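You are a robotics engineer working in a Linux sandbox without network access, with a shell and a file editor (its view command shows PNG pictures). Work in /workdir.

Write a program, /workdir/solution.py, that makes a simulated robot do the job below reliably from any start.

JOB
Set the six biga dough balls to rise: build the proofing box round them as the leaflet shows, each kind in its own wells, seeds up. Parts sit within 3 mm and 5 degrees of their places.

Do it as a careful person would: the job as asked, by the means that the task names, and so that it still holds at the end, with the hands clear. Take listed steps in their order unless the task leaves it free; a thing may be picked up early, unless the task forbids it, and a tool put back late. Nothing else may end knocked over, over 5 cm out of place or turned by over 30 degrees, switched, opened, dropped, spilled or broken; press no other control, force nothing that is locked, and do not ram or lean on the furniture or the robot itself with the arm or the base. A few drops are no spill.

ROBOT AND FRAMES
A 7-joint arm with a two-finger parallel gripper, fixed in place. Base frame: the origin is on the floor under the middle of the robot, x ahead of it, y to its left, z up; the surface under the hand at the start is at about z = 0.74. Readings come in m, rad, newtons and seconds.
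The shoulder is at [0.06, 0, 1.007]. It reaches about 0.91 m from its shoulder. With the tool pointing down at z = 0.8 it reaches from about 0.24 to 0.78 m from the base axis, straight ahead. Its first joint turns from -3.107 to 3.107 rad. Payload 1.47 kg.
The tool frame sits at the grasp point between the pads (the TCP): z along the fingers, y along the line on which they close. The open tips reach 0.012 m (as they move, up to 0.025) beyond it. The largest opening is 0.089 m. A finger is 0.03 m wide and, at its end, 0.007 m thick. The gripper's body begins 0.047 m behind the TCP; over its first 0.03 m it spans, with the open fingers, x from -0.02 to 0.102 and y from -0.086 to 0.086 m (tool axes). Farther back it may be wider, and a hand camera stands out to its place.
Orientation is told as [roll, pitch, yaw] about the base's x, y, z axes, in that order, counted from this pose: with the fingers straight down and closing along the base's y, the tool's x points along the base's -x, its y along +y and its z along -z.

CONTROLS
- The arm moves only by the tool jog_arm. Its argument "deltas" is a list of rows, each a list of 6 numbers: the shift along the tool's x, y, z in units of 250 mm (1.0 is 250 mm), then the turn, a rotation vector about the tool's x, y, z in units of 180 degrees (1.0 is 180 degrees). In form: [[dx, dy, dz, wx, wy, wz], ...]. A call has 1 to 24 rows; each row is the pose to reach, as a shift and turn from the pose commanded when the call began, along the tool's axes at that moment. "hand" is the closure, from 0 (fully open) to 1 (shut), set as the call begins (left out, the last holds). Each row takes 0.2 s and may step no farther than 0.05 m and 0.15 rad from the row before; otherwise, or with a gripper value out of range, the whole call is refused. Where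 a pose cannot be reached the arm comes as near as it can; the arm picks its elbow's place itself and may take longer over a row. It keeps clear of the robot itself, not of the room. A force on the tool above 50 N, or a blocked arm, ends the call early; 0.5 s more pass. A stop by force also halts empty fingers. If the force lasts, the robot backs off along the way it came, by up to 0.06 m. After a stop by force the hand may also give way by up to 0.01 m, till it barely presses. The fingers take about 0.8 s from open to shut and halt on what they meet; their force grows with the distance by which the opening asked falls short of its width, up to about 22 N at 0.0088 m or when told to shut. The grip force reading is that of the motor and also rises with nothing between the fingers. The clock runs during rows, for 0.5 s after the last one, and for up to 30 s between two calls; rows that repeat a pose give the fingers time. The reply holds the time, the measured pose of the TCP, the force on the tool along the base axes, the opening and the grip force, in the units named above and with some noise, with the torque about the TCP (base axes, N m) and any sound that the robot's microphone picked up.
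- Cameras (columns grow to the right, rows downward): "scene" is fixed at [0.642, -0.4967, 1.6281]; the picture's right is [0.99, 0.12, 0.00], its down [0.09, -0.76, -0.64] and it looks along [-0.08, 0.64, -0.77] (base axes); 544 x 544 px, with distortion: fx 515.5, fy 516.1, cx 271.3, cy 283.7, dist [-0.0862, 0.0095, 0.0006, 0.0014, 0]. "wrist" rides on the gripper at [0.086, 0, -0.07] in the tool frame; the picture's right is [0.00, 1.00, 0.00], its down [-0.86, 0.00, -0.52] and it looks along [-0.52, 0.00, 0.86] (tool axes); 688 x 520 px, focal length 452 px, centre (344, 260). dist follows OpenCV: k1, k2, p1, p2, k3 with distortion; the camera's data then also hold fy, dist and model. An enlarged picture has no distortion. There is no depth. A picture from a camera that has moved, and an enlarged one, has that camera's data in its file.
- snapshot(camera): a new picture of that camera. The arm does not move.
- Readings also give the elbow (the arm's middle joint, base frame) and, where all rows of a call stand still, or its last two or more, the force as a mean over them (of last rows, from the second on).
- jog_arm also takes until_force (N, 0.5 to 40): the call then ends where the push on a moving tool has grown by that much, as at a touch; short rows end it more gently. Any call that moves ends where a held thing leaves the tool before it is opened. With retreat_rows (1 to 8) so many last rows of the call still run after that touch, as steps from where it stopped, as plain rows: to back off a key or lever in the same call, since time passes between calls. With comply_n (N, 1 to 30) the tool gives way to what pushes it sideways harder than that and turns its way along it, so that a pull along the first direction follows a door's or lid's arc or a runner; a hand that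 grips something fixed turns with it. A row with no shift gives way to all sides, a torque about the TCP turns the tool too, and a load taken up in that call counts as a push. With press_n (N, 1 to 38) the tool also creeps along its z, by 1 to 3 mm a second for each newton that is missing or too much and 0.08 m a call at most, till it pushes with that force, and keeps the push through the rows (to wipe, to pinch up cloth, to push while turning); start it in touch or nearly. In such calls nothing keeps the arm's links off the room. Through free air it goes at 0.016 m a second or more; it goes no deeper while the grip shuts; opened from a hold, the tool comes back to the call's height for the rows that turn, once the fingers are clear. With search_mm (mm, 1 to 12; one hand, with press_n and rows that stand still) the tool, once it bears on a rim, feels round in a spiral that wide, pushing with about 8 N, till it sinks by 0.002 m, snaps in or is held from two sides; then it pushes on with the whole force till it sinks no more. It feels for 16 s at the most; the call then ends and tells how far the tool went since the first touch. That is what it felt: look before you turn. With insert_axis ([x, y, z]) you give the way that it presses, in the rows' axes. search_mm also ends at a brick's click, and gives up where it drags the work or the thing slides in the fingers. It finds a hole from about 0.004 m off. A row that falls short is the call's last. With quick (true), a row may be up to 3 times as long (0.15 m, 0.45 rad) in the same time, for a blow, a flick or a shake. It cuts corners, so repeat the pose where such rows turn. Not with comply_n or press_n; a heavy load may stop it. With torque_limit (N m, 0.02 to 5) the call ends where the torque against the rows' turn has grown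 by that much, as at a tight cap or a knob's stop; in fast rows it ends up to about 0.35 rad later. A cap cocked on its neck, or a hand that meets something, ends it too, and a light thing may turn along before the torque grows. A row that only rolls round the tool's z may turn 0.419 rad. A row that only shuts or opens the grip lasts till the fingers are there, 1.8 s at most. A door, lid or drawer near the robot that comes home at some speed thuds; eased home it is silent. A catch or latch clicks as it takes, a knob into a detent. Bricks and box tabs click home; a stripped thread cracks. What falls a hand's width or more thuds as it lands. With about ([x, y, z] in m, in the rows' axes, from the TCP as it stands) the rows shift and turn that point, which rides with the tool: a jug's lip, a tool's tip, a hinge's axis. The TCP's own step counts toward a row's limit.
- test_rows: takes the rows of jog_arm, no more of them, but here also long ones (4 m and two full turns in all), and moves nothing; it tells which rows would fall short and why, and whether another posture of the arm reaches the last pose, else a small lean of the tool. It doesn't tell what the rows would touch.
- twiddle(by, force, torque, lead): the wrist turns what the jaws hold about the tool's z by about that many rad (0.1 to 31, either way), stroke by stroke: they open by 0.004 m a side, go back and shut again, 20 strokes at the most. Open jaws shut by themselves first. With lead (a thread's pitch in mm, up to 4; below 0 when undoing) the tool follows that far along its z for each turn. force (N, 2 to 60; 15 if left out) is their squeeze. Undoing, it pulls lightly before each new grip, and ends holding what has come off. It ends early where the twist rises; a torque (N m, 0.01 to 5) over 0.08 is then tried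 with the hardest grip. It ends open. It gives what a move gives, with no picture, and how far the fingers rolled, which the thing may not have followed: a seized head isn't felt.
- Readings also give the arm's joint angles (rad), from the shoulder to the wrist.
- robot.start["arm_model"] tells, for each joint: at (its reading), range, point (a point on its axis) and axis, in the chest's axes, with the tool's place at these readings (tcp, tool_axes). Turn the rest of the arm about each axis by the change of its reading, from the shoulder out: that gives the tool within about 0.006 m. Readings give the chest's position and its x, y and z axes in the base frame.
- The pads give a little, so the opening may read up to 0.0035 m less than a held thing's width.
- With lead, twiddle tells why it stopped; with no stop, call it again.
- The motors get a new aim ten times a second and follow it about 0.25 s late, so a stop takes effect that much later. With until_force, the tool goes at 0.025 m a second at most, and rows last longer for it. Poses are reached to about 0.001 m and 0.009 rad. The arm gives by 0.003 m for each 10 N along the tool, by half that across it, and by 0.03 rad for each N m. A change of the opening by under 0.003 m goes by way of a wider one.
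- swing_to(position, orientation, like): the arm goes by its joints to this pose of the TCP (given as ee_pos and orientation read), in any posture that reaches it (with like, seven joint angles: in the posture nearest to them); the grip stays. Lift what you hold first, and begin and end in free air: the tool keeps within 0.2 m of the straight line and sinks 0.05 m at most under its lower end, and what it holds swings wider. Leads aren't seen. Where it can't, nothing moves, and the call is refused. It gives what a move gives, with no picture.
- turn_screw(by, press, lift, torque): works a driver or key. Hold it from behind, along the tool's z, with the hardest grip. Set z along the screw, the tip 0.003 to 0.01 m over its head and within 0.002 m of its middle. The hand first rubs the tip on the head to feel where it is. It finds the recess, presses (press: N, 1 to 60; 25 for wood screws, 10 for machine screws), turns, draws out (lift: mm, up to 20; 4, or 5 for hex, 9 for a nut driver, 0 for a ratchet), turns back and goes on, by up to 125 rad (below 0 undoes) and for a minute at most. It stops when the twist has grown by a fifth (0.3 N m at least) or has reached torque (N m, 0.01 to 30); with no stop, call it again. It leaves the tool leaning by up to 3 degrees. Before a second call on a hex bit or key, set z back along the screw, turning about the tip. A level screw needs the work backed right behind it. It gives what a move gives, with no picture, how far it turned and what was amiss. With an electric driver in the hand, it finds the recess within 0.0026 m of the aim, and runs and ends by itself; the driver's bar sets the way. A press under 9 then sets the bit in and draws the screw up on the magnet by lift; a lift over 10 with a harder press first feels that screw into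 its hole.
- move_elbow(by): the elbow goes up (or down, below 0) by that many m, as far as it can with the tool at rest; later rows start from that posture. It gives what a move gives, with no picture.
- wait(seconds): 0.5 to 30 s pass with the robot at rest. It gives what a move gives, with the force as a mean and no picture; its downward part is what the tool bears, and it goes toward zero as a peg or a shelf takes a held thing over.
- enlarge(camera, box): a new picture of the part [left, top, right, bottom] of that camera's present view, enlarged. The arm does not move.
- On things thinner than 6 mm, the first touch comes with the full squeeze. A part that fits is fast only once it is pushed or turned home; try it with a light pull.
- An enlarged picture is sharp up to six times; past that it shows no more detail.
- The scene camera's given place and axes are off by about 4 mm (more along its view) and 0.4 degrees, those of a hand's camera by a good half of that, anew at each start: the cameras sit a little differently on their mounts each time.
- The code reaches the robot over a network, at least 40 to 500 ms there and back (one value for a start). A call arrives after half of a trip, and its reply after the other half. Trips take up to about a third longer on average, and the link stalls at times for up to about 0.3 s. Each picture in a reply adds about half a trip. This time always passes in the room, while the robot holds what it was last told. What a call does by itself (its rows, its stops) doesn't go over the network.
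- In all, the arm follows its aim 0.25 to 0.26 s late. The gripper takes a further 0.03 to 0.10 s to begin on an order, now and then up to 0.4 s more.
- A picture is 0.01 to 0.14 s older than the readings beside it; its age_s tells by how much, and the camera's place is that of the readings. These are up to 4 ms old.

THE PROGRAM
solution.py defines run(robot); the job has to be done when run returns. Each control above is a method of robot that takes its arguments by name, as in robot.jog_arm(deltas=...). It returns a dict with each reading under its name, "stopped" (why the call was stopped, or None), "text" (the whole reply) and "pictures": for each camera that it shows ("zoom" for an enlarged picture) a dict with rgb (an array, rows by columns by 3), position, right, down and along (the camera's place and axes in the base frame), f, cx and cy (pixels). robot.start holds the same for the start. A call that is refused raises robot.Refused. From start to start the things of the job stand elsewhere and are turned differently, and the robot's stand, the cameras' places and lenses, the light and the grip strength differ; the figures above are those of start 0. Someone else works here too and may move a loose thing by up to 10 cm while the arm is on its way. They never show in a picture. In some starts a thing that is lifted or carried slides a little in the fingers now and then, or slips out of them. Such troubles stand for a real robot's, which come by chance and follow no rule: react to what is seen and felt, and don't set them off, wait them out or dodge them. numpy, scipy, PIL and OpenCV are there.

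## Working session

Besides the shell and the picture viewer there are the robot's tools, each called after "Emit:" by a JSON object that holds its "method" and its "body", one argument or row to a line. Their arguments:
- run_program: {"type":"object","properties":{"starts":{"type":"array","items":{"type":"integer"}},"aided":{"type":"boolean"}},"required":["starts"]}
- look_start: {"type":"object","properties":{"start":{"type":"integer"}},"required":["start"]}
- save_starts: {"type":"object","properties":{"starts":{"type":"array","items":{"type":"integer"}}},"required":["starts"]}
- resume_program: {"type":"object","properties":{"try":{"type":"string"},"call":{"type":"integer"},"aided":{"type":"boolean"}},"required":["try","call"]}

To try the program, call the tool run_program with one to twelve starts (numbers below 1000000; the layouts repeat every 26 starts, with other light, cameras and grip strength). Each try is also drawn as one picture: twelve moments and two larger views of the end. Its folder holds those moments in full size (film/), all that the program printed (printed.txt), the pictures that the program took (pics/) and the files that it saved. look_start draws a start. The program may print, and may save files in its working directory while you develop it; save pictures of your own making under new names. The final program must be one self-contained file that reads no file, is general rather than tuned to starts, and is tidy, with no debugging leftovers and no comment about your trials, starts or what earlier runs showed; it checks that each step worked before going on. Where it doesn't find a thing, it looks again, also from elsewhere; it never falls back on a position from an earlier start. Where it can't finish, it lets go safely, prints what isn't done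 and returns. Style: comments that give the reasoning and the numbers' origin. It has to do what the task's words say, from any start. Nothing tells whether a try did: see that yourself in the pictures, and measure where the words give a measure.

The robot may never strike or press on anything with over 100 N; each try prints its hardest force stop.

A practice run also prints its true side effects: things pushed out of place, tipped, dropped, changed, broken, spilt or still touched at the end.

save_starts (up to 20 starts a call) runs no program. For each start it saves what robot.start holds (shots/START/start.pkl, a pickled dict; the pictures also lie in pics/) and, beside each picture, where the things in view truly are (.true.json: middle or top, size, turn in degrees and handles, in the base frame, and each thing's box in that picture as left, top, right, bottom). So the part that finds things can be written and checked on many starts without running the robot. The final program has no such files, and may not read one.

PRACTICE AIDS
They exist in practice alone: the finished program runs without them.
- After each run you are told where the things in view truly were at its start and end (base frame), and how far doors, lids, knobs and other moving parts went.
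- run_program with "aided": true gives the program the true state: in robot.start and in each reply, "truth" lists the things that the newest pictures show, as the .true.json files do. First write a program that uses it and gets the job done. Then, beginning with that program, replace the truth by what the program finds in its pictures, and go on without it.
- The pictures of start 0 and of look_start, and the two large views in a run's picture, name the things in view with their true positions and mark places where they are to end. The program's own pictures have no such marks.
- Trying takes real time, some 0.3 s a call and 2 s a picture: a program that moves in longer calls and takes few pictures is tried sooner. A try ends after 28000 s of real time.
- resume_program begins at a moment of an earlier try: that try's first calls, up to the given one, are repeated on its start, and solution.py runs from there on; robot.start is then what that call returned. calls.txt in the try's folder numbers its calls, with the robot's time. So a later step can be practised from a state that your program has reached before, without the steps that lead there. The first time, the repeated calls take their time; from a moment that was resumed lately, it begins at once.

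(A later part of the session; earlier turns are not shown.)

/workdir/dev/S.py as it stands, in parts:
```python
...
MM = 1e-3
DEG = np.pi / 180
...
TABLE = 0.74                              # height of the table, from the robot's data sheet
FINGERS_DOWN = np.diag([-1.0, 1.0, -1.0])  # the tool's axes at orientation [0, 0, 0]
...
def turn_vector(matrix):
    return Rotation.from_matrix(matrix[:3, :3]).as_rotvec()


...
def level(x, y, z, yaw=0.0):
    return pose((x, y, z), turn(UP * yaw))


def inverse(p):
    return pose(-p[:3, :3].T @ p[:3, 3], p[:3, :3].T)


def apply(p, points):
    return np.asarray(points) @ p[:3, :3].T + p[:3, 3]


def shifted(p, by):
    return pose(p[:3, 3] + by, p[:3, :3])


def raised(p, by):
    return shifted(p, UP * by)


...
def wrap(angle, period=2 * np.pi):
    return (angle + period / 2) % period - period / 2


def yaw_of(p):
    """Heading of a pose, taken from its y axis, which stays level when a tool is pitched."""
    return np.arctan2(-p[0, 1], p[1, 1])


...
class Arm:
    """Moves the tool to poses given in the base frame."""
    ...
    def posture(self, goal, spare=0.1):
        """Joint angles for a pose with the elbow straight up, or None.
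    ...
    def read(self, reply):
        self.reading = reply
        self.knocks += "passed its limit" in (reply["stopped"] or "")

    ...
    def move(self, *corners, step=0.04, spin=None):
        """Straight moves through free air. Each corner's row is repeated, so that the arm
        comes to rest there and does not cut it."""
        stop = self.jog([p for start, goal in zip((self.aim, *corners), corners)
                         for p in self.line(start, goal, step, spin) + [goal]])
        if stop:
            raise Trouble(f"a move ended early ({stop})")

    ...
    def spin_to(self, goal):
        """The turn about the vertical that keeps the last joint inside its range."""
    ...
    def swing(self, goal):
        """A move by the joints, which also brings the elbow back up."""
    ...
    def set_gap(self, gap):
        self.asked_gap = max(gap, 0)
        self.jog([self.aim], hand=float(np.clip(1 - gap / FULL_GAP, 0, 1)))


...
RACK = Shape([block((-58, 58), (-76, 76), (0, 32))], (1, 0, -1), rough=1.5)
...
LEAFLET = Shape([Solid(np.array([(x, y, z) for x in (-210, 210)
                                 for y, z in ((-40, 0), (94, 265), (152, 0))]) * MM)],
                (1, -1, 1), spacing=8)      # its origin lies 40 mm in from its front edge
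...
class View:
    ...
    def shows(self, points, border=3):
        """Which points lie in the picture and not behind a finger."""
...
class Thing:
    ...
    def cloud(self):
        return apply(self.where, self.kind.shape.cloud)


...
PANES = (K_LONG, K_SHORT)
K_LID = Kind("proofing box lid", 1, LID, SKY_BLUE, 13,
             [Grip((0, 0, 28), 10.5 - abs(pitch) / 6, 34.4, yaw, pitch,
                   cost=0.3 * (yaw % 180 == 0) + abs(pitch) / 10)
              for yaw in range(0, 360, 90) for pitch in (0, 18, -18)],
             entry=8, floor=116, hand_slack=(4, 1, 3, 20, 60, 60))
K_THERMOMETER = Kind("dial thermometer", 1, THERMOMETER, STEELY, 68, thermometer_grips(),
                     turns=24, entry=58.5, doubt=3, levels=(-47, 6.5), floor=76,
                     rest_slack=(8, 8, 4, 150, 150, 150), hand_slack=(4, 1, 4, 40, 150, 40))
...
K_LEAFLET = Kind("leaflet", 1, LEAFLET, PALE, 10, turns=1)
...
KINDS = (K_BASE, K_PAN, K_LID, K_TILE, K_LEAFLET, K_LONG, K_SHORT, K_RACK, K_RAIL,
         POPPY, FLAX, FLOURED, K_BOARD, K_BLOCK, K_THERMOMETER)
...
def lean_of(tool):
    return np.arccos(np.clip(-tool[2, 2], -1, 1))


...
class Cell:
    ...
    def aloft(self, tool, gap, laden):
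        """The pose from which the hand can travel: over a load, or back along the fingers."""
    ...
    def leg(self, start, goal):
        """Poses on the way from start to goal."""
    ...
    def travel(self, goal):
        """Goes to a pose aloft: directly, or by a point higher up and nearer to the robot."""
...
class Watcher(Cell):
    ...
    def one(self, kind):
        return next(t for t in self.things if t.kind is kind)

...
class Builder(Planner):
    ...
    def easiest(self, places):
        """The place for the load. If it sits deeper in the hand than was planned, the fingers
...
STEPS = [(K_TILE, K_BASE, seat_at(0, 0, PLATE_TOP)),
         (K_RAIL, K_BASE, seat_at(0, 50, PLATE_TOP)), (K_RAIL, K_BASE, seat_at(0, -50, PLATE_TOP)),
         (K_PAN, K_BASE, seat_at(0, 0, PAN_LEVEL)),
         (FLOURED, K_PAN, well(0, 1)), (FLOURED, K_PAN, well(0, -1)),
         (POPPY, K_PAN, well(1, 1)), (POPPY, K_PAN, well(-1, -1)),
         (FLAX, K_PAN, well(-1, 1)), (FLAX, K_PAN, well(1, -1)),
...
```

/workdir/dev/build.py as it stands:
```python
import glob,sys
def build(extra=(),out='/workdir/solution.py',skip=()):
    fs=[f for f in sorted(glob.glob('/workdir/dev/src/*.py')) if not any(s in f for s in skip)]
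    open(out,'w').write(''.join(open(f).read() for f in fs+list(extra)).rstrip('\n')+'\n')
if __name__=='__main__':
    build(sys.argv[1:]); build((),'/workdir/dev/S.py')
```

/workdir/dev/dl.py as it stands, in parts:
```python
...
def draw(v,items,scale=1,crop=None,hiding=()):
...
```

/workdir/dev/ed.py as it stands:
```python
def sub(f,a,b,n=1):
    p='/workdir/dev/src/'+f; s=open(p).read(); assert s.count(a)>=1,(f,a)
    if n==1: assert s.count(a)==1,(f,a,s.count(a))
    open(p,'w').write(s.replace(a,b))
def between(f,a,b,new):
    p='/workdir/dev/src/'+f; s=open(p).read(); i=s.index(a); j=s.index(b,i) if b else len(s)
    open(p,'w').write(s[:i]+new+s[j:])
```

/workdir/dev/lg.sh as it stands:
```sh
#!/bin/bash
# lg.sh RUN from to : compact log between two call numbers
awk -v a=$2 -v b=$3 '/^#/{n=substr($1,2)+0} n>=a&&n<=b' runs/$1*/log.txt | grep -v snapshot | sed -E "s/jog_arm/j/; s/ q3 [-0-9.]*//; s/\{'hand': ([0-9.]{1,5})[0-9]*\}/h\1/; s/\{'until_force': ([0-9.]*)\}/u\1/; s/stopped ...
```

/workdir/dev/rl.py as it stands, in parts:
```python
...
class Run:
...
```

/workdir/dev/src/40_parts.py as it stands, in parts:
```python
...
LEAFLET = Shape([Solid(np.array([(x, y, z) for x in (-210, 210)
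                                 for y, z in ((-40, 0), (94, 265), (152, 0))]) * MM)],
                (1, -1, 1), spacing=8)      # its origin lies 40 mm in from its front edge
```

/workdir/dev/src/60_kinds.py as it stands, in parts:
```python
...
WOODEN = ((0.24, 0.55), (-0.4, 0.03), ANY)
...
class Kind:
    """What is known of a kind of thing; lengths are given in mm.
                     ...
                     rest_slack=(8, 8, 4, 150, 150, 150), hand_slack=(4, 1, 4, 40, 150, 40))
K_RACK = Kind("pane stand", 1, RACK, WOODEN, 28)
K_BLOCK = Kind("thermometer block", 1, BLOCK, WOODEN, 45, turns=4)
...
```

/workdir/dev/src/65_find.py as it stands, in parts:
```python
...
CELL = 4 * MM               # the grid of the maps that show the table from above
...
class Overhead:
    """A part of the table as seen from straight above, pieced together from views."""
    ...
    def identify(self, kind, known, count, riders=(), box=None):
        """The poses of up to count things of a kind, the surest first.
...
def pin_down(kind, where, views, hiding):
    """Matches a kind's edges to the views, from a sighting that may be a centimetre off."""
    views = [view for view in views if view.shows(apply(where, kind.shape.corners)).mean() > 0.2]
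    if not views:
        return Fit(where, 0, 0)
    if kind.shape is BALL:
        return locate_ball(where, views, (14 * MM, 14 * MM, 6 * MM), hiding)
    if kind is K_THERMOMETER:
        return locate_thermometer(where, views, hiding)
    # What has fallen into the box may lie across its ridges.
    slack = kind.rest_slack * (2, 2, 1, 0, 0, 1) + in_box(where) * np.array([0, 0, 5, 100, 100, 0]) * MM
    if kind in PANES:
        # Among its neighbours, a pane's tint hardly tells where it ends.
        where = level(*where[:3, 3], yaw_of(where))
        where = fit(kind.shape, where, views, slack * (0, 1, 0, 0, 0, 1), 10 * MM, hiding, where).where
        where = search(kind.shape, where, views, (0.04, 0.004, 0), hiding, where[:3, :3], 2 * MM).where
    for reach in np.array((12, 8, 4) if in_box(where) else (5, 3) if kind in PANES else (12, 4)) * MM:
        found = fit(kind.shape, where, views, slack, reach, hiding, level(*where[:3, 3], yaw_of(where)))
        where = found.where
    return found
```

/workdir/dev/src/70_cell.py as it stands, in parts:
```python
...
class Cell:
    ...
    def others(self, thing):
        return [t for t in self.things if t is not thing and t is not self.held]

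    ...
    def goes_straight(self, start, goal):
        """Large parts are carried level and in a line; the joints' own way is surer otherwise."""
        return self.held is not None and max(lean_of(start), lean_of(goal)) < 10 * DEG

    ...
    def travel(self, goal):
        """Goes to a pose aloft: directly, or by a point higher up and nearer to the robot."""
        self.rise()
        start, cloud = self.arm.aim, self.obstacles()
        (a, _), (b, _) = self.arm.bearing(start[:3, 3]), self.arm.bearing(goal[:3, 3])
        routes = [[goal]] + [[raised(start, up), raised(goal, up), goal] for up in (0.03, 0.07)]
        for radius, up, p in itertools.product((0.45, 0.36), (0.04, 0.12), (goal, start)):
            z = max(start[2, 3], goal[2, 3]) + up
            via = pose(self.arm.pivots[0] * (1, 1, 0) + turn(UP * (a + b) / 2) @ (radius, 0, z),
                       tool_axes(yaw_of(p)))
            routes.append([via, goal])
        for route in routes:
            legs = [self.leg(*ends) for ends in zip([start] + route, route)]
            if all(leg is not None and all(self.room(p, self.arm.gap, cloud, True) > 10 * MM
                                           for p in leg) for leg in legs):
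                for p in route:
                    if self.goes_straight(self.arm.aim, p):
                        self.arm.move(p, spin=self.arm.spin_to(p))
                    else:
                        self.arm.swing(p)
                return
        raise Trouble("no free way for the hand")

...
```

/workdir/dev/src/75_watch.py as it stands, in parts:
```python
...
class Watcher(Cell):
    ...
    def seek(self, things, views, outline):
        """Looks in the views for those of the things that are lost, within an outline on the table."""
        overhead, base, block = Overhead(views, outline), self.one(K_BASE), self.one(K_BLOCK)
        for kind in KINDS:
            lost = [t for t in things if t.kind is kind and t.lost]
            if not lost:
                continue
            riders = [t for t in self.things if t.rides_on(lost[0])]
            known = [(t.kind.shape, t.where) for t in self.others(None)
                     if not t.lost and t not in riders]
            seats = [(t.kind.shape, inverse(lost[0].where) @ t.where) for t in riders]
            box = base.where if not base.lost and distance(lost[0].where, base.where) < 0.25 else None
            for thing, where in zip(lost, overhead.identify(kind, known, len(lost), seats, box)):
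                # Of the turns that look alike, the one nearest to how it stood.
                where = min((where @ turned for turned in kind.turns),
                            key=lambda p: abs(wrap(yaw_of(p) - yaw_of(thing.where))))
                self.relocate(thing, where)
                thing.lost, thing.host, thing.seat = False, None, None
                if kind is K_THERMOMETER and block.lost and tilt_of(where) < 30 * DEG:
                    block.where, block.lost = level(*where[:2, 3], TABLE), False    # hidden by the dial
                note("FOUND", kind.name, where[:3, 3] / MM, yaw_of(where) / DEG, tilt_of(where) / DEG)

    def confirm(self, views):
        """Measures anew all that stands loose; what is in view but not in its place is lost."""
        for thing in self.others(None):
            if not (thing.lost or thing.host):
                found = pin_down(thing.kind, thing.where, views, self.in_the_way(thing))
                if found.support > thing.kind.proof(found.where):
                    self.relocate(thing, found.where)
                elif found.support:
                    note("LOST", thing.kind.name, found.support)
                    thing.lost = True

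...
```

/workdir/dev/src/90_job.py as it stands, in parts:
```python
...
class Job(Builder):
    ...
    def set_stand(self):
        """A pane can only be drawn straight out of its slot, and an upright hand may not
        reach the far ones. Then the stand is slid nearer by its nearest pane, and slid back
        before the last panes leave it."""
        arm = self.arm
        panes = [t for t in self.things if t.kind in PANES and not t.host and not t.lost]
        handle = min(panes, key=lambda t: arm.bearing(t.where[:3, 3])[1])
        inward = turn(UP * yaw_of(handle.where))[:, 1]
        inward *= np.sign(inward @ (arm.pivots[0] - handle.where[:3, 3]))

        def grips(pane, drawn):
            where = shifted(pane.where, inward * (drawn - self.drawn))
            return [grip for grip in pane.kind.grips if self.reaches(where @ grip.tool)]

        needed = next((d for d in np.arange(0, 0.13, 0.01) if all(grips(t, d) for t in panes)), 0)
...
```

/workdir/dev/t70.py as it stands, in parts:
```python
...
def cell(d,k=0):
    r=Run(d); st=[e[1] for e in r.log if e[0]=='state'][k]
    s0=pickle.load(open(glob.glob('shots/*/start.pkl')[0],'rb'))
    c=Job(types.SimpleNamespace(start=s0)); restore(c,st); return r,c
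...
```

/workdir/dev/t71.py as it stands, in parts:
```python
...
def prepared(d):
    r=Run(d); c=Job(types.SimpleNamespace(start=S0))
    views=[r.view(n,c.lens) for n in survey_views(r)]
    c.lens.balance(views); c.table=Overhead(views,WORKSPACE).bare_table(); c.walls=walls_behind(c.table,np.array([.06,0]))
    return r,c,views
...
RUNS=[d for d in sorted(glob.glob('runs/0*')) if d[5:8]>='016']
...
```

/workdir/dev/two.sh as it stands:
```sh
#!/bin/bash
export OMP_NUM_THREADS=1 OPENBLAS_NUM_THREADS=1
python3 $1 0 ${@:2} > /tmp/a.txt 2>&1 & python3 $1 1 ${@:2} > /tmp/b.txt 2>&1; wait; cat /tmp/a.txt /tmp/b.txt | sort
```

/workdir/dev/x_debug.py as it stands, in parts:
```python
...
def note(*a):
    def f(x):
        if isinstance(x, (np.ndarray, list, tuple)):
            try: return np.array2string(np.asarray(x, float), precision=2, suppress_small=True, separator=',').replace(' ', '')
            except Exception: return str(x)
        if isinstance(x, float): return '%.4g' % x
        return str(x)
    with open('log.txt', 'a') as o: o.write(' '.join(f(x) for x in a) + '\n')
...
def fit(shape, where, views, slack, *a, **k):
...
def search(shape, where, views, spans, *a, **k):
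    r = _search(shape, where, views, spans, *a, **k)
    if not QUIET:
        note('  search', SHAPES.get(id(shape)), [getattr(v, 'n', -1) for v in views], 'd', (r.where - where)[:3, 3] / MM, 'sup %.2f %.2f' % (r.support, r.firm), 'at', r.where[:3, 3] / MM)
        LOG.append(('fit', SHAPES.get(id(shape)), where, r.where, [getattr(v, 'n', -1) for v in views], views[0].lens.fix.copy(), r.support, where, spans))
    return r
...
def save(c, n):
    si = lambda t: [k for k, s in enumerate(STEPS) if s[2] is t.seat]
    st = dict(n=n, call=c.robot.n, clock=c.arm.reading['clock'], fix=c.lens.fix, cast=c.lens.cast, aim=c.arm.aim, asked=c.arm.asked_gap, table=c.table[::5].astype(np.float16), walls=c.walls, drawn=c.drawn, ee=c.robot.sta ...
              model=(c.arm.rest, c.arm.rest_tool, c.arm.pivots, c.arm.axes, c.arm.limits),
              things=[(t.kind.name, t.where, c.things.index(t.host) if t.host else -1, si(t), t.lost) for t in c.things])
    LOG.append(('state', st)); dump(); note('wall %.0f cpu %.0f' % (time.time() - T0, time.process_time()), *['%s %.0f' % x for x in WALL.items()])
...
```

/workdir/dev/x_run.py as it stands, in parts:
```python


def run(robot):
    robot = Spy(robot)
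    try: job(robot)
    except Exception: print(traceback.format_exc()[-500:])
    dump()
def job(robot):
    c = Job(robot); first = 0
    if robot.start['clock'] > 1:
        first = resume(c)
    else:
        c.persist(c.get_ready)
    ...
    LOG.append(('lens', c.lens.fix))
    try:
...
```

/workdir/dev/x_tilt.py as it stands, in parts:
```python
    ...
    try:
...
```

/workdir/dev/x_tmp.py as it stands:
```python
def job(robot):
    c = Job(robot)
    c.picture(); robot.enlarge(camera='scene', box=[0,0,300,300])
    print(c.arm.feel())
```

```bash
cd /workdir; ls runs/029_start71 runs/029_start71/film | head -40; ls runs/029_start71/pics | head -8; python3 - <<'EOF'
import sys; sys.path.insert(0,'dev')
from rl import *
r=Run('029_start71')
for n in (2,14,16,18): print(n,[t['name'][:8] for t in r.e[n][4]])
EOF
```

```text
runs/029_start71:
calls.txt
film
film.png
log.pkl
log.txt
pics
printed.txt
solution.py

runs/029_start71/film:
00_0s.png
01_55s.png
02_111s.png
03_163s.png
04_203s.png
05_256s.png
06_322s.png
07_423s.png
08_532s.png
09_641s.png
10_801s.png
11_953s.png
000_scene.json
000_scene.png
000_wrist.json
000_wrist.png
002_wrist.json
002_wrist.png
004_wrist.json
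004_wrist.png
2 ['proofing', 'terracot', 'roll pan', 'wooden r', 'wooden r', 'floured ', 'floured ', 'poppy se', 'poppy se', 'flax see', 'flax see', 'short si', 'short si', 'long sid', 'long sid', 'proofing']
14 ['proofing', 'terracot', 'roll pan', 'wooden r', 'wooden r', 'floured ', 'floured ', 'poppy se', 'poppy se', 'flax see', 'flax see', 'short si', 'short si', 'long sid', 'long sid', 'proofing']
16 ['proofing', 'terracot', 'roll pan', 'wooden r', 'wooden r', 'floured ', 'floured ', 'poppy se', 'poppy se', 'flax see', 'flax see', 'short si', 'short si', 'long sid', 'long sid', 'proofing']
18 ['proofing', 'terracot', 'roll pan', 'wooden r', 'wooden r', 'floured ', 'floured ', 'poppy se', 'poppy se', 'flax see', 'flax see', 'short si', 'short si', 'long sid', 'long sid', 'proofing']
```

```bash
cd /workdir; cat > dev/t73.py <<'EOF'
from t71 import *
from t70 import restore
def mosaic(c,views,z=TABLE):
    o=Overhead(views,c.table); tot=0
    cells=np.array([[CELL,0,o.corner[0]],[0,CELL,o.corner[1]],[0,0,z],[0,0,1]])
    for v in views:
        lens=np.vstack([np.c_[np.diag(v.focal),v.centre],(0,0,1)])
        tot=tot+cv2.warpPerspective(np.dstack([v.rgb*v.free[...,None],v.free]).astype(np.float32),lens@inverse(v.camera)[:3]@cells,o.size,flags=cv2.INTER_LINEAR|cv2.WARP_INVERSE_MAP)
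    return o,(tot[...,:3]/np.maximum(tot[...,3:],.2)).astype(np.uint8)
if __name__=='__main__':
  for d in [d for d in RUNS if d[5:8]>='023'][int(sys.argv[1])::2]:
    r,c,views=prepared(d); st=[e[1] for e in r.log if e[0]=='state']
    if len(views)<4 or not st: continue
    old=[w for k,w,*_ in st[0]['things'] if k=='leaflet'][0]
    known=[(next(k for k in KINDS if k.name==n).shape,w) for n,w,_,_,lost in st[0]['things'][:4] if not lost]
    o=Overhead(views,c.table); L=[]; S.note=lambda *a:L.append(a)
    f=o.identify(K_LEAFLET,known,1)
    base=st[0]['things'][0][1]; fr=level(*base[:3,3],np.arctan2(-c.walls[0,1],-c.walls[0,0])-np.pi/2)
    loc=lambda w:np.r_[apply(inverse(fr),w[:3,3])[:2]/MM,wrap(yaw_of(w)-yaw_of(fr))/DEG].round(0)
    print(d[5:],int(d.split('start')[1])%26,'old',loc(old),'new',[loc(w) for w in f],[(round(float(a[2]),2),round(float(a[3]),2)) for a in L if 'cand' in a[0]],flush=True)
    w=f[0] if f else old; mid=apply(w,LEAFLET.middle)
    best=sorted(views,key=lambda v:-v.shows(apply(w,LEAFLET.cloud[::9])).sum())[0]
    Image.fromarray(draw(best,[(LEAFLET,w)])).save('/tmp/lf_%s.png'%d[5:])
EOF
cd dev; cat > /tmp/e1.py <<'EOF'
from ed import *
sub('65_find.py','''    if kind in PANES:
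        # Among its neighbours, a pane's tint hardly tells where it ends.
        where = level(*where[:3, 3], yaw_of(where))
        where = fit(kind.shape, where, views, slack * (0, 1, 0, 0, 0, 1), 10 * MM, hiding, where).where
        where = search(kind.shape, where, views, (0.04, 0.004, 0), hiding, where[:3, :3], 2 * MM).where
''','''    if kind in PANES or kind is K_LEAFLET:
        # These stand tall, so their tint hardly tells where they end.
        where, spans = level(*where[:3, 3], yaw_of(where)), (0.04 if kind in PANES else 0.12, 0.004, 0)
        where = fit(kind.shape, where, views, slack * (0, 1, 0, 0, 0, 1), 10 * MM, hiding, where).where
        where = search(kind.shape, where, views, spans, hiding, where[:3, :3], 2 * MM).where
''')
EOF
PYTHONPATH=. python3 /tmp/e1.py; cd ..; python3 dev/build.py dev/x_debug.py dev/x_run.py; time dev/two.sh dev/t73.py
```

```text
023_start26 0 old [ -91. -513.   45.] new [array([  60.,  406., -180.])] [(0.51, 0.46), (0.36, 0.1), (0.3, 0.12)]
023_start33 7 old [ -8. 300.  -5.] new [array([ -9., 300.,  -4.])] [(0.45, 0.73), (0.29, 0.3), (0.31, 0.12)]
023_start44 18 old [   2.  389. -177.] new [array([   2.,  389., -177.])] [(0.46, 0.67), (0.3, 0.65), (0.34, 0.17)]
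023_start49 23 old [ 16. 295.  -1.] new [array([ 16., 295.,  -1.])] [(0.46, 0.67), (0.29, 0.29), (0.29, 0.23)]
024_start52 0 old [  62.  408. -180.] new [array([ 62., 295.,  -0.])] [(0.37, 0.72), (0.54, 0.55), (0.29, 0.13)]
024_start53 1 old [-24. 381. 178.] new [array([-24., 381., 178.])] [(0.47, 0.46), (0.28, 0.44), (0.39, 0.22)]
024_start54 2 old [ -70.  397. -177.] new [] [(0.48, 0.43), (0.39, 0.24), (0.3, 0.23)]
024_start56 4 old [-24. 299.  -1.] new [array([-24., 299.,  -1.])] [(0.49, 0.68), (0.34, 0.23), (0.29, 0.09)]
024_start58 6 old [ 76. 260.  -4.] new [array([ 48., 262.,  -4.])] [(0.49, 0.74), (0.34, 0.24), (0.3, 0.24)]
024_start60 8 old [ -0. 404. 180.] new [array([ -1., 404., 180.])] [(0.52, 0.58), (0.35, 0.16), (0.37, 0.09)]
025_start52 0 old [ 63. 407. 180.] new [array([ 62., 295.,  -0.])] [(0.37, 0.72), (0.54, 0.53), (0.29, 0.09)]
025_start53 1 old [-24. 381. 178.] new [array([-24., 381., 178.])] [(0.47, 0.47), (0.28, 0.43), (0.39, 0.2)]
025_start54 2 old [-64. 284.   3.] new [array([-65., 284.,   3.])] [(0.48, 0.51), (0.29, 0.48), (0.34, 0.36)]
025_start56 4 old [-24. 299.  -1.] new [array([-24., 299.,  -1.])] [(0.48, 0.66), (0.34, 0.24), (0.29, 0.09)]
025_start58 6 old [ 75. 262.  -4.] new [array([ 47., 264.,  -4.])] [(0.49, 0.75), (0.3, 0.24), (0.36, 0.07)]
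025_start60 8 old [ -0. 404. 180.] new [array([ -1., 404., 180.])] [(0.52, 0.57), (0.35, 0.16), (0.36, 0.15)]
026_start53 1 old [-24. 381. 178.] new [array([-24., 381., 178.])] [(0.47, 0.48), (0.29, 0.35), (0.39, 0.22)]
026_start55 3 old [ 17. 422. 180.] new [array([ 17., 421., 180.])] [(0.44, 0.56), (0.3, 0.28), (0.32, 0.11)]
026_start57 5 old [ 30. 290.  -5.] new [array([ 30., 290.,  -5.])] [(0.51, 0.63), (0.3, 0.18), (0.32, 0.08)]
026_start59 7 old [  1. 411. 176.] new [array([  1., 411., 176.])] [(0.48, 0.63), (0.37, 0.21), (0.29, 0.15)]
027_start61 9 old [ 10. 297.  -2.] new [array([ 10., 297.,  -2.])] [(0.48, 0.85), (0.29, 0.28), (0.31, 0.16)]
027_start62 10 old [  44. -468.   90.] new [array([-23., 296.,   4.])] [(0.42, 0.58), (0.28, 0.21), (0.3, 0.15)]
027_start63 11 old [ 101.  388. -178.] new [array([ 102.,  388., -178.])] [(0.48, 0.53), (0.34, 0.19), (0.36, 0.07)]
027_start64 12 old [ 24. 317.   3.] new [array([ 24., 317.,   3.])] [(0.51, 0.51), (0.28, 0.31), (0.33, 0.06)]
028_start65 13 old [-58. 398. 179.] new [] [(0.47, 0.41), (0.29, 0.39), (0.33, 0.12)]
028_start66 14 old [ 15. 422. 179.] new [array([ 15., 422., 179.])] [(0.46, 0.59), (0.38, 0.19), (0.29, 0.07)]
028_start67 15 old [  0. 390. 177.] new [array([ -0., 390., 177.])] [(0.48, 0.55), (0.29, 0.51), (0.37, 0.22)]
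028_start68 16 old [119. 296.   0.] new [array([119., 296.,   0.])] [(0.46, 0.66), (0.32, 0.2), (0.36, 0.07)]
029_start69 17 old [ -5. 301.  -1.] new [array([ -5., 301.,  -1.])] [(0.48, 0.83), (0.29, 0.28), (0.32, 0.08)]
029_start70 18 old [   2.  395. -177.] new [array([   2.,  395., -177.])] [(0.48, 0.63), (0.36, 0.13), (0.31, 0.05)]
029_start71 19 old [ 77. 312.  -1.] new [array([ 46., 312.,  -1.])] [(0.48, 0.86), (0.31, 0.25), (0.31, 0.06)]
029_start72 20 old [  -1.  430. -179.] new [array([  -1.,  430., -179.])] [(0.51, 0.76), (0.38, 0.24), (0.3, 0.08)]
029_start73 21 old [  12.  366. -177.] new [array([  12.,  366., -177.])] [(0.44, 0.55), (0.34, 0.18), (0.28, 0.14)]
029_start74 22 old [-25. 386. 180.] new [array([-25., 386., 179.])] [(0.41, 0.61), (0.34, 0.14), (0.31, 0.15)]
real	1m57.177s
user	3m42.017s
sys	0m3.359s
```

```bash
cd /workdir/dev; cat > /tmp/e1.py <<'EOF'
from ed import *
sub('40_parts.py','''                                 for y, z in ((-40, 0), (94, 265), (152, 0))]) * MM)],
                (1, -1, 1), spacing=8)      # its origin lies 40 mm in from its front edge''','''                                 for y, z in ((-96, 0), (38, 265), (96, 0))]) * MM)],
                (1, -1, 1), spacing=8)''')
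sub('65_find.py','''    if kind in PANES or kind is K_LEAFLET:
''','''    if kind is K_LEAFLET and where[:2, 1] @ where[:2, 3] < 0:       # it faces the robot
        where = where @ level(0, 0, 0, np.pi)
    if kind in PANES or kind is K_LEAFLET:
''')
sub('65_find.py','''        where = fit(kind.shape, where, views, slack * (0, 1, 0, 0, 0, 1), 10 * MM, hiding, where).where
''','''        for reach in (10 * MM,) if kind in PANES else (40 * MM, 15 * MM):
            where = fit(kind.shape, where, views, slack * (0, 1, 0, 0, 0, 1), reach, hiding, where).where
''')
EOF
PYTHONPATH=. python3 /tmp/e1.py; cd ..; python3 dev/build.py dev/x_debug.py dev/x_run.py; sed -i "s/'old',loc(old),//" dev/t73.py; time dev/two.sh dev/t73.py
```

```text
023_start26 0 new [array([ 60., 351.,   0.])] [(0.51, 0.64), (0.28, 0.46), (0.28, 0.43)]
023_start33 7 new [array([ -4., 356.,  -4.])] [(0.46, 0.73), (0.31, 0.32), (0.29, 0.3)]
023_start44 18 new [array([  5., 333.,   3.])] [(0.46, 0.79), (0.25, 0.24), (0.26, 0.15)]
023_start49 23 new [array([ 17., 351.,  -1.])] [(0.47, 0.67), (0.29, 0.35), (0.3, 0.3)]
024_start52 0 new [array([ 62., 351.,  -0.])] [(0.54, 0.72), (0.28, 0.5), (0.28, 0.08)]
024_start53 1 new [array([-26., 325.,  -2.])] [(0.47, 0.53), (0.32, 0.28), (0.24, 0.13)]
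024_start54 2 new [array([-68., 340.,   3.])] [(0.48, 0.51), (0.34, 0.35), (0.34, 0.25)]
024_start56 4 new [array([-23., 355.,  -1.])] [(0.48, 0.68), (0.25, 0.34), (0.26, 0.22)]
024_start58 6 new [array([ 52., 318.,  -4.])] [(0.49, 0.74), (0.3, 0.43), (0.29, 0.3)]
024_start60 8 new [array([ -1., 348.,  -0.])] [(0.52, 0.74), (0.28, 0.49), (0.28, 0.49)]
025_start52 0 new [array([ 62., 351.,  -0.])] [(0.54, 0.72), (0.28, 0.51), (0.28, 0.06)]
025_start53 1 new [array([-26., 325.,  -2.])] [(0.47, 0.54), (0.32, 0.29), (0.24, 0.14)]
025_start54 2 new [array([-68., 340.,   3.])] [(0.48, 0.52), (0.34, 0.26), (0.25, 0.14)]
025_start56 4 new [array([-24., 355.,  -1.])] [(0.47, 0.66), (0.25, 0.26), (0.26, 0.24)]
025_start58 6 new [array([ 51., 320.,  -4.])] [(0.49, 0.75), (0.3, 0.53), (0.29, 0.27)]
025_start60 8 new [array([ -1., 348.,  -0.])] [(0.52, 0.71), (0.28, 0.51), (0.28, 0.23)]
026_start53 1 new [array([-26., 325.,  -2.])] [(0.47, 0.54), (0.33, 0.29), (0.24, 0.13)]
026_start55 3 new [array([ 17., 365.,  -0.])] [(0.44, 0.67), (0.27, 0.54), (0.28, 0.28)]
026_start57 5 new [array([ 34., 345.,  -5.])] [(0.51, 0.63), (0.3, 0.2), (0.3, 0.18)]
026_start59 7 new [array([ -3., 356.,  -4.])] [(0.48, 0.66), (0.3, 0.53), (0.3, 0.33)]
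027_start61 9 new [array([ 12., 353.,  -2.])] [(0.47, 0.85), (0.28, 0.56), (0.26, 0.38)]
027_start62 10 new [array([-28., 352.,   4.])] [(0.42, 0.58), (0.28, 0.56), (0.28, 0.27)]
027_start63 11 new [array([103., 332.,   2.])] [(0.48, 0.69), (0.26, 0.17), (0.3, 0.11)]
027_start64 12 new [array([ 22., 373.,   3.])] [(0.5, 0.51), (0.27, 0.23), (0.28, 0.19)]
028_start65 13 new [array([-59., 342.,  -1.])] [(0.46, 0.59), (0.25, 0.23), (0.29, 0.12)]
028_start66 14 new [array([ 12., 367.,  -1.])] [(0.46, 0.72), (0.3, 0.37), (0.28, 0.34)]
028_start67 15 new [array([ -3., 334.,  -3.])] [(0.48, 0.64), (0.31, 0.49), (0.31, 0.31)]
028_start68 16 new [array([119., 352.,   0.])] [(0.46, 0.66), (0.3, 0.25), (0.22, 0.17)]
029_start69 17 new [array([ -4., 357.,  -1.])] [(0.48, 0.83), (0.29, 0.55), (0.28, 0.05)]
029_start70 18 new [array([  3., 340.,   3.])] [(0.47, 0.79), (0.27, 0.53), (0.25, 0.34)]
029_start71 19 new [array([ 47., 368.,  -1.])] [(0.48, 0.86), (0.28, 0.56), (0.27, 0.06)]
029_start72 20 new [array([  0., 373.,   1.])] [(0.51, 0.92), (0.25, 0.55), (0.24, 0.45)]
029_start73 21 new [array([ 15., 310.,   3.])] [(0.44, 0.66), (0.28, 0.55), (0.29, 0.52)]
029_start74 22 new [array([-26., 330.,  -1.])] [(0.41, 0.73), (0.3, 0.16), (0.27, 0.13)]
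real	2m27.676s
user	4m32.203s
sys	0m3.883s
```

```bash
cd /workdir; cat > dev/t74.py <<'EOF'
from t70 import *
r,c=cell('029_start72',15)
t=c.one(K_THERMOMETER); f=[e for e in r.fits if e[4]==[531]][0]
T=r.e[531][2]; c.held=t; c.in_hand=inverse(T)@f[3]; c.arm.aim=T; c.arm.reading={**c.arm.reading,'finger_gap':.0412}
c.grip=types.SimpleNamespace(width=.042); host=c.one(K_LID)
place=c.easiest([host.where@STEPS[15][2]])
above=c.aloft(place@inverse(c.in_hand),.0412,True); g=shifted(above,above[:3,:3]@(.05,0,0)*(1,1,0))
print(c.arm.posture(T),c.arm.posture(g),T[:3,3],g[:3,3],lean_of(T)/DEG,lean_of(g)/DEG)
for p in c.leg(T,g): print(p[:3,3]/MM,lean_of(p)/DEG)
EOF
python3 dev/t74.py
```

```text
[ 1.49  0.14  0.    2.12 -0.93  0.7   1.65] [ 0.81 -0.26  0.    2.53 -2.26  0.31 -0.71] [0.18 0.54 0.94] [0.4  0.35 0.98] 38.50276383279134 62.29283357454317
[202.77 539.94 941.98] 40.773694060254904
[220.28 535.21 948.08] 42.952529771372376
[236.9  529.73 953.87] 45.03483254753976
[252.65 523.55 959.29] 47.01624826688478
[267.53 516.7  964.31] 48.8925160399028
[281.53 509.2  968.89] 50.65949850221345
[294.68 501.1  973.  ] 52.31321963693154
[306.98 492.42 976.61] 53.849908727289844
[318.46 483.18 979.69] 55.266049177336775
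[329.12 473.41 982.23] 56.558430936708994
[339.   463.13 984.2 ] 57.72420519275939
[348.12 452.36 985.61] 58.76093989811188
[356.49 441.11 986.44] 59.66667462157923
[364.14 429.4  986.69] 60.439973175525274
[371.09 417.24 986.38] 61.07997250668681
[377.37 404.64 985.5 ] 61.586426456178216
[383.   391.62 984.07] 61.959743205078006
[387.99 378.16 982.12] 62.20101552203376
[392.38 364.3  979.66] 62.31204330614005
```

```bash
cd /workdir; cat >> dev/t74.py <<'EOF'
open('dev/x_tmp.py','w').write('''
def run(robot):
    T=np.array(%r); g=np.array(%r)
    a=Arm(robot); a.set_gap(.041); a.swing(raised(T,.05)); a.move(T); print(a.joints)
    def sw(g,**k):
        ang=Rotation.from_matrix(g[:3,:3]@FINGERS_DOWN).as_euler("xyz")
        try: r=robot.swing_to(position=g[:3,3].tolist(),orientation=ang.tolist(),**k); a.read(r); a.aim=g; print('ok',a.joints); a.swing(T)
        except robot.Refused as e: print('refused',e)
    sw(g,like=a.posture(g).tolist()); sw(g)
    for p in (g,):
        l=inverse(a.aim)@p
        print(robot.test_rows(deltas=[np.r_[l[:3,3]/.25,turn_vector(l)/np.pi].tolist()])['text'][:500])
    for dz in (-.03,.03,.08): print(dz,a.posture(raised(g,dz),0)); sw(raised(g,dz),like=a.posture(g).tolist())
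'''%(T.tolist(),g.tolist()))
EOF
python3 dev/t74.py >/dev/null; python3 dev/build.py dev/x_debug.py dev/x_tmp.py
```

```text
(no output)
```

Emit:
{"method": "run_program", "body": {
  "starts": [72],
  "aided": true
}}

```text
start 72: the program ran to its end; ended at 43 s after 14 calls; force stops 0; side effects: none; picture: runs/030_start72/film.png
truly, at the start (base frame, m): proofing box base middle [0.422, 0.365, 0.799], turned -44.0 degrees; terracotta warming tile middle [0.282, 0.278, 0.748], turned -49.0 degrees; roll pan middle [0.697, 0.226, 0.752], turned -45.0 degrees; wooden rail middle [0.516, 0.457, 0.75], turned -51.0 degrees; wooden rail middle [0.572, 0.545, 0.75], turned -38.0 degrees; floured dough ball middle [0.386, 0.165, 0.758], turned 67.0 degrees; floured dough ball middle [0.595, 0.051, 0.77], turned -118.0 degrees; poppy seed dough ball middle [0.456, 0.115, 0.77], turned 105.0 degrees; poppy seed dough ball middle [0.762, 0.342, 0.758], turned -172.0 degrees; flax seed dough ball middle [0.748, 0.045, 0.758], turned 96.0 degrees; flax seed dough ball middle [0.564, -0.032, 0.764], turned 125.0 degrees; short side pane middle [0.267, 0.604, 0.797], turned -37.0 degrees; short side pane middle [0.291, 0.636, 0.797], turned -37.0 degrees; long side pane middle [0.315, 0.668, 0.797], turned -37.0 degrees; long side pane middle [0.339, 0.7, 0.797], turned -37.0 degrees; proofing box lid middle [0.141, 0.519, 0.759], turned -42.0 degrees
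truly, at the end (base frame, m): proofing box base middle [0.422, 0.365, 0.799], turned -44.0 degrees; terracotta warming tile middle [0.282, 0.278, 0.748], turned -49.0 degrees; roll pan middle [0.697, 0.226, 0.752], turned -45.0 degrees; wooden rail middle [0.516, 0.457, 0.75], turned -51.0 degrees; wooden rail middle [0.572, 0.545, 0.75], turned -38.0 degrees; floured dough ball middle [0.386, 0.165, 0.758], turned 67.0 degrees; floured dough ball middle [0.595, 0.051, 0.77], turned -118.0 degrees; poppy seed dough ball middle [0.456, 0.115, 0.77], turned 105.0 degrees; poppy seed dough ball middle [0.762, 0.342, 0.758], turned -172.0 degrees; flax seed dough ball middle [0.748, 0.045, 0.758], turned 96.0 degrees; flax seed dough ball middle [0.564, -0.032, 0.764], turned 125.0 degrees; short side pane middle [0.267, 0.604, 0.797], turned -37.0 degrees; short side pane middle [0.291, 0.636, 0.797], turned -37.0 degrees; long side pane middle [0.315, 0.668, 0.797], turned -37.0 degrees; long side pane middle [0.339, 0.7, 0.797], turned -37.0 degrees; proofing box lid middle [0.141, 0.519, 0.759], turned -42.0 degrees
[ 1.47   0.136  0.021  2.129 -0.948  0.691  1.669]
ok [ 0.791 -0.262  0.019  2.532 -2.26   0.305 -0.714]
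ok [ 0.408 -0.272  0.391  2.503 -2.349  0.232 -0.559]
every row is in reach
-0.03 [ 0.83650237 -0.19536597  0.          2.55062373 -2.37633273  0.38252449
 -0.57215868]
ok [ 0.833 -0.197  0.003  2.552 -2.365  0.384 -0.585]
0.03 [ 0.78424151 -0.32195195  0.          2.52018813 -2.1098097   0.25212436
 -0.88756326]
ok [ 0.763 -0.321  0.019  2.517 -2.14   0.246 -0.857]
0.08 [ 0.74669725 -0.4127934   0.          2.51162972 -1.76124661  0.18611704
 -1.26527747]
ok [ 0.634 -0.412  0.096  2.506 -1.766  0.145 -1.237]
```

```bash
cd /workdir; cat > dev/t74.py <<'EOF'
from t70 import *
r,c=cell('029_start72',15)
t=c.one(K_THERMOMETER); T=r.e[531][2]; print(len([e for e in r.fits if e[4]==[531]]))
for e in [e for e in r.fits if e[4]==[531]][:5]:
    c.held=t; c.in_hand=inverse(T)@e[3]; c.arm.aim=T; c.arm.reading={**c.arm.reading,'finger_gap':.0412}
    c.grip=types.SimpleNamespace(width=.042); host=c.one(K_LID)
    place=c.easiest([host.where@STEPS[15][2]])
    above=c.aloft(place@inverse(c.in_hand),.0412,True); b=above[:3,:3]@(.05,0,0)*(1,1,0)
    g=next((p for p in (shifted(above,b),shifted(above,b/2)) if c.arm.posture(p) is not None),above)
    c.arm.swing=lambda p:print('  swing',p[:3,3],c.arm.posture(p),lean_of(p)/DEG,Rot.from_matrix(p[:3,:3]@FINGERS_DOWN).as_euler('xyz'))
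    c.arm.move=lambda *p,**k:print('  move',p[0][:3,3])
    c.travel(g)
EOF
python3 dev/t74.py; dev/lg.sh 029_start72 531 540 | grep "^#"; sed -n 531,536p runs/029_start72/calls.txt
```

```text
13
  swing [0.4  0.35 0.98] [ 0.81 -0.26  0.    2.53 -2.26  0.31 -0.71] 62.29283357454317 [ 0.03 -1.09  0.51]
  swing [0.4  0.35 0.98] [ 0.81 -0.26  0.    2.53 -2.26  0.31 -0.71] 62.29283357454317 [ 0.03 -1.09  0.51]
  swing [0.39 0.35 0.98] [ 0.82 -0.27  0.    2.55 -2.28  0.34 -0.68] 63.33988666252057 [ 0.04 -1.11  0.5 ]
  swing [0.39 0.35 0.98] [ 0.82 -0.28  0.    2.56 -2.19  0.32 -0.78] 61.5120218717798 [-0.   -1.07  0.53]
  move [0.18 0.54 0.94]
  swing [0.39 0.34 0.97] [ 0.83 -0.3   0.    2.59 -2.24  0.35 -0.77] 62.920952210543966 [-0.07 -1.1   0.61]
#539 1033.0 swing_to 0  [187.2,546.6,953.5] F [0.,-0.8,0.6] [0.,0.01,0.] gap 41.2/21N 
#540 1040.0 j 10 u4 [188.3,546.3,798.1] F [0.2,0.,-0.7] [0.01,-0.04,0.] gap 41.2/21N 
531 1020.5 s snapshot
532 1033.0 s swing_to
533 1040.0 s jog_arm
534 1044.2 s jog_arm
535 1045.2 s jog_arm
536 1046.8 s jog_arm
```

```bash
cd /workdir/dev; cat > /tmp/e1.py <<'EOF'
from ed import *
sub('70_cell.py','''                for p in route:
                    if self.goes_straight(self.arm.aim, p):
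                        self.arm.move(p, spin=self.arm.spin_to(p))
                    else:
                        self.arm.swing(p)
                return
''','''                for leg, p in zip(legs, route):
                    try:
                        if self.goes_straight(self.arm.aim, p):
                            self.arm.move(p, spin=self.arm.spin_to(p))
                        else:
                            self.arm.swing(p)
                    except self.robot.Refused:      # the robot found no way of its own
                        note("REFUSED", self.arm.joints, self.arm.posture(p))
                        self.arm.move(*leg, p)
                return
''')
sub('60_kinds.py','K_RACK = Kind("pane stand", 1, RACK, WOODEN, 28)','K_RACK = Kind("pane stand", 1, RACK, None, 32)      # hidden by the panes, and told by them')
sub('75_watch.py','''            if not lost:
                continue
''','''            if kind is K_RACK:
                self.place_stand()
            if not (lost and kind.tint):
                continue
''')
sub('75_watch.py','''    def confirm(self, views):''','''    def loose_panes(self):
        return [t for t in self.others(None) if t.kind in PANES and not (t.lost or t.host)]

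    def place_stand(self):
        stand, panes = self.one(K_RACK), [t.where for t in self.loose_panes()]
        if len(panes) == 4:
            stand.where, stand.lost = level(*np.mean(panes, 0)[:2, 3], TABLE, yaw_of(panes[0])), False

    def confirm(self, views):''')
sub('75_watch.py','            if not (thing.lost or thing.host):\n','            if thing.kind.tint and not (thing.lost or thing.host):\n')
sub('90_job.py','''        arm = self.arm
        panes = [t for t in self.things if t.kind in PANES and not t.host and not t.lost]
''','''        arm, panes = self.arm, self.loose_panes()
''')
EOF
PYTHONPATH=. python3 /tmp/e1.py; cd ..; python3 dev/build.py dev/x_debug.py dev/x_tilt.py
```

```text
(no output)
```

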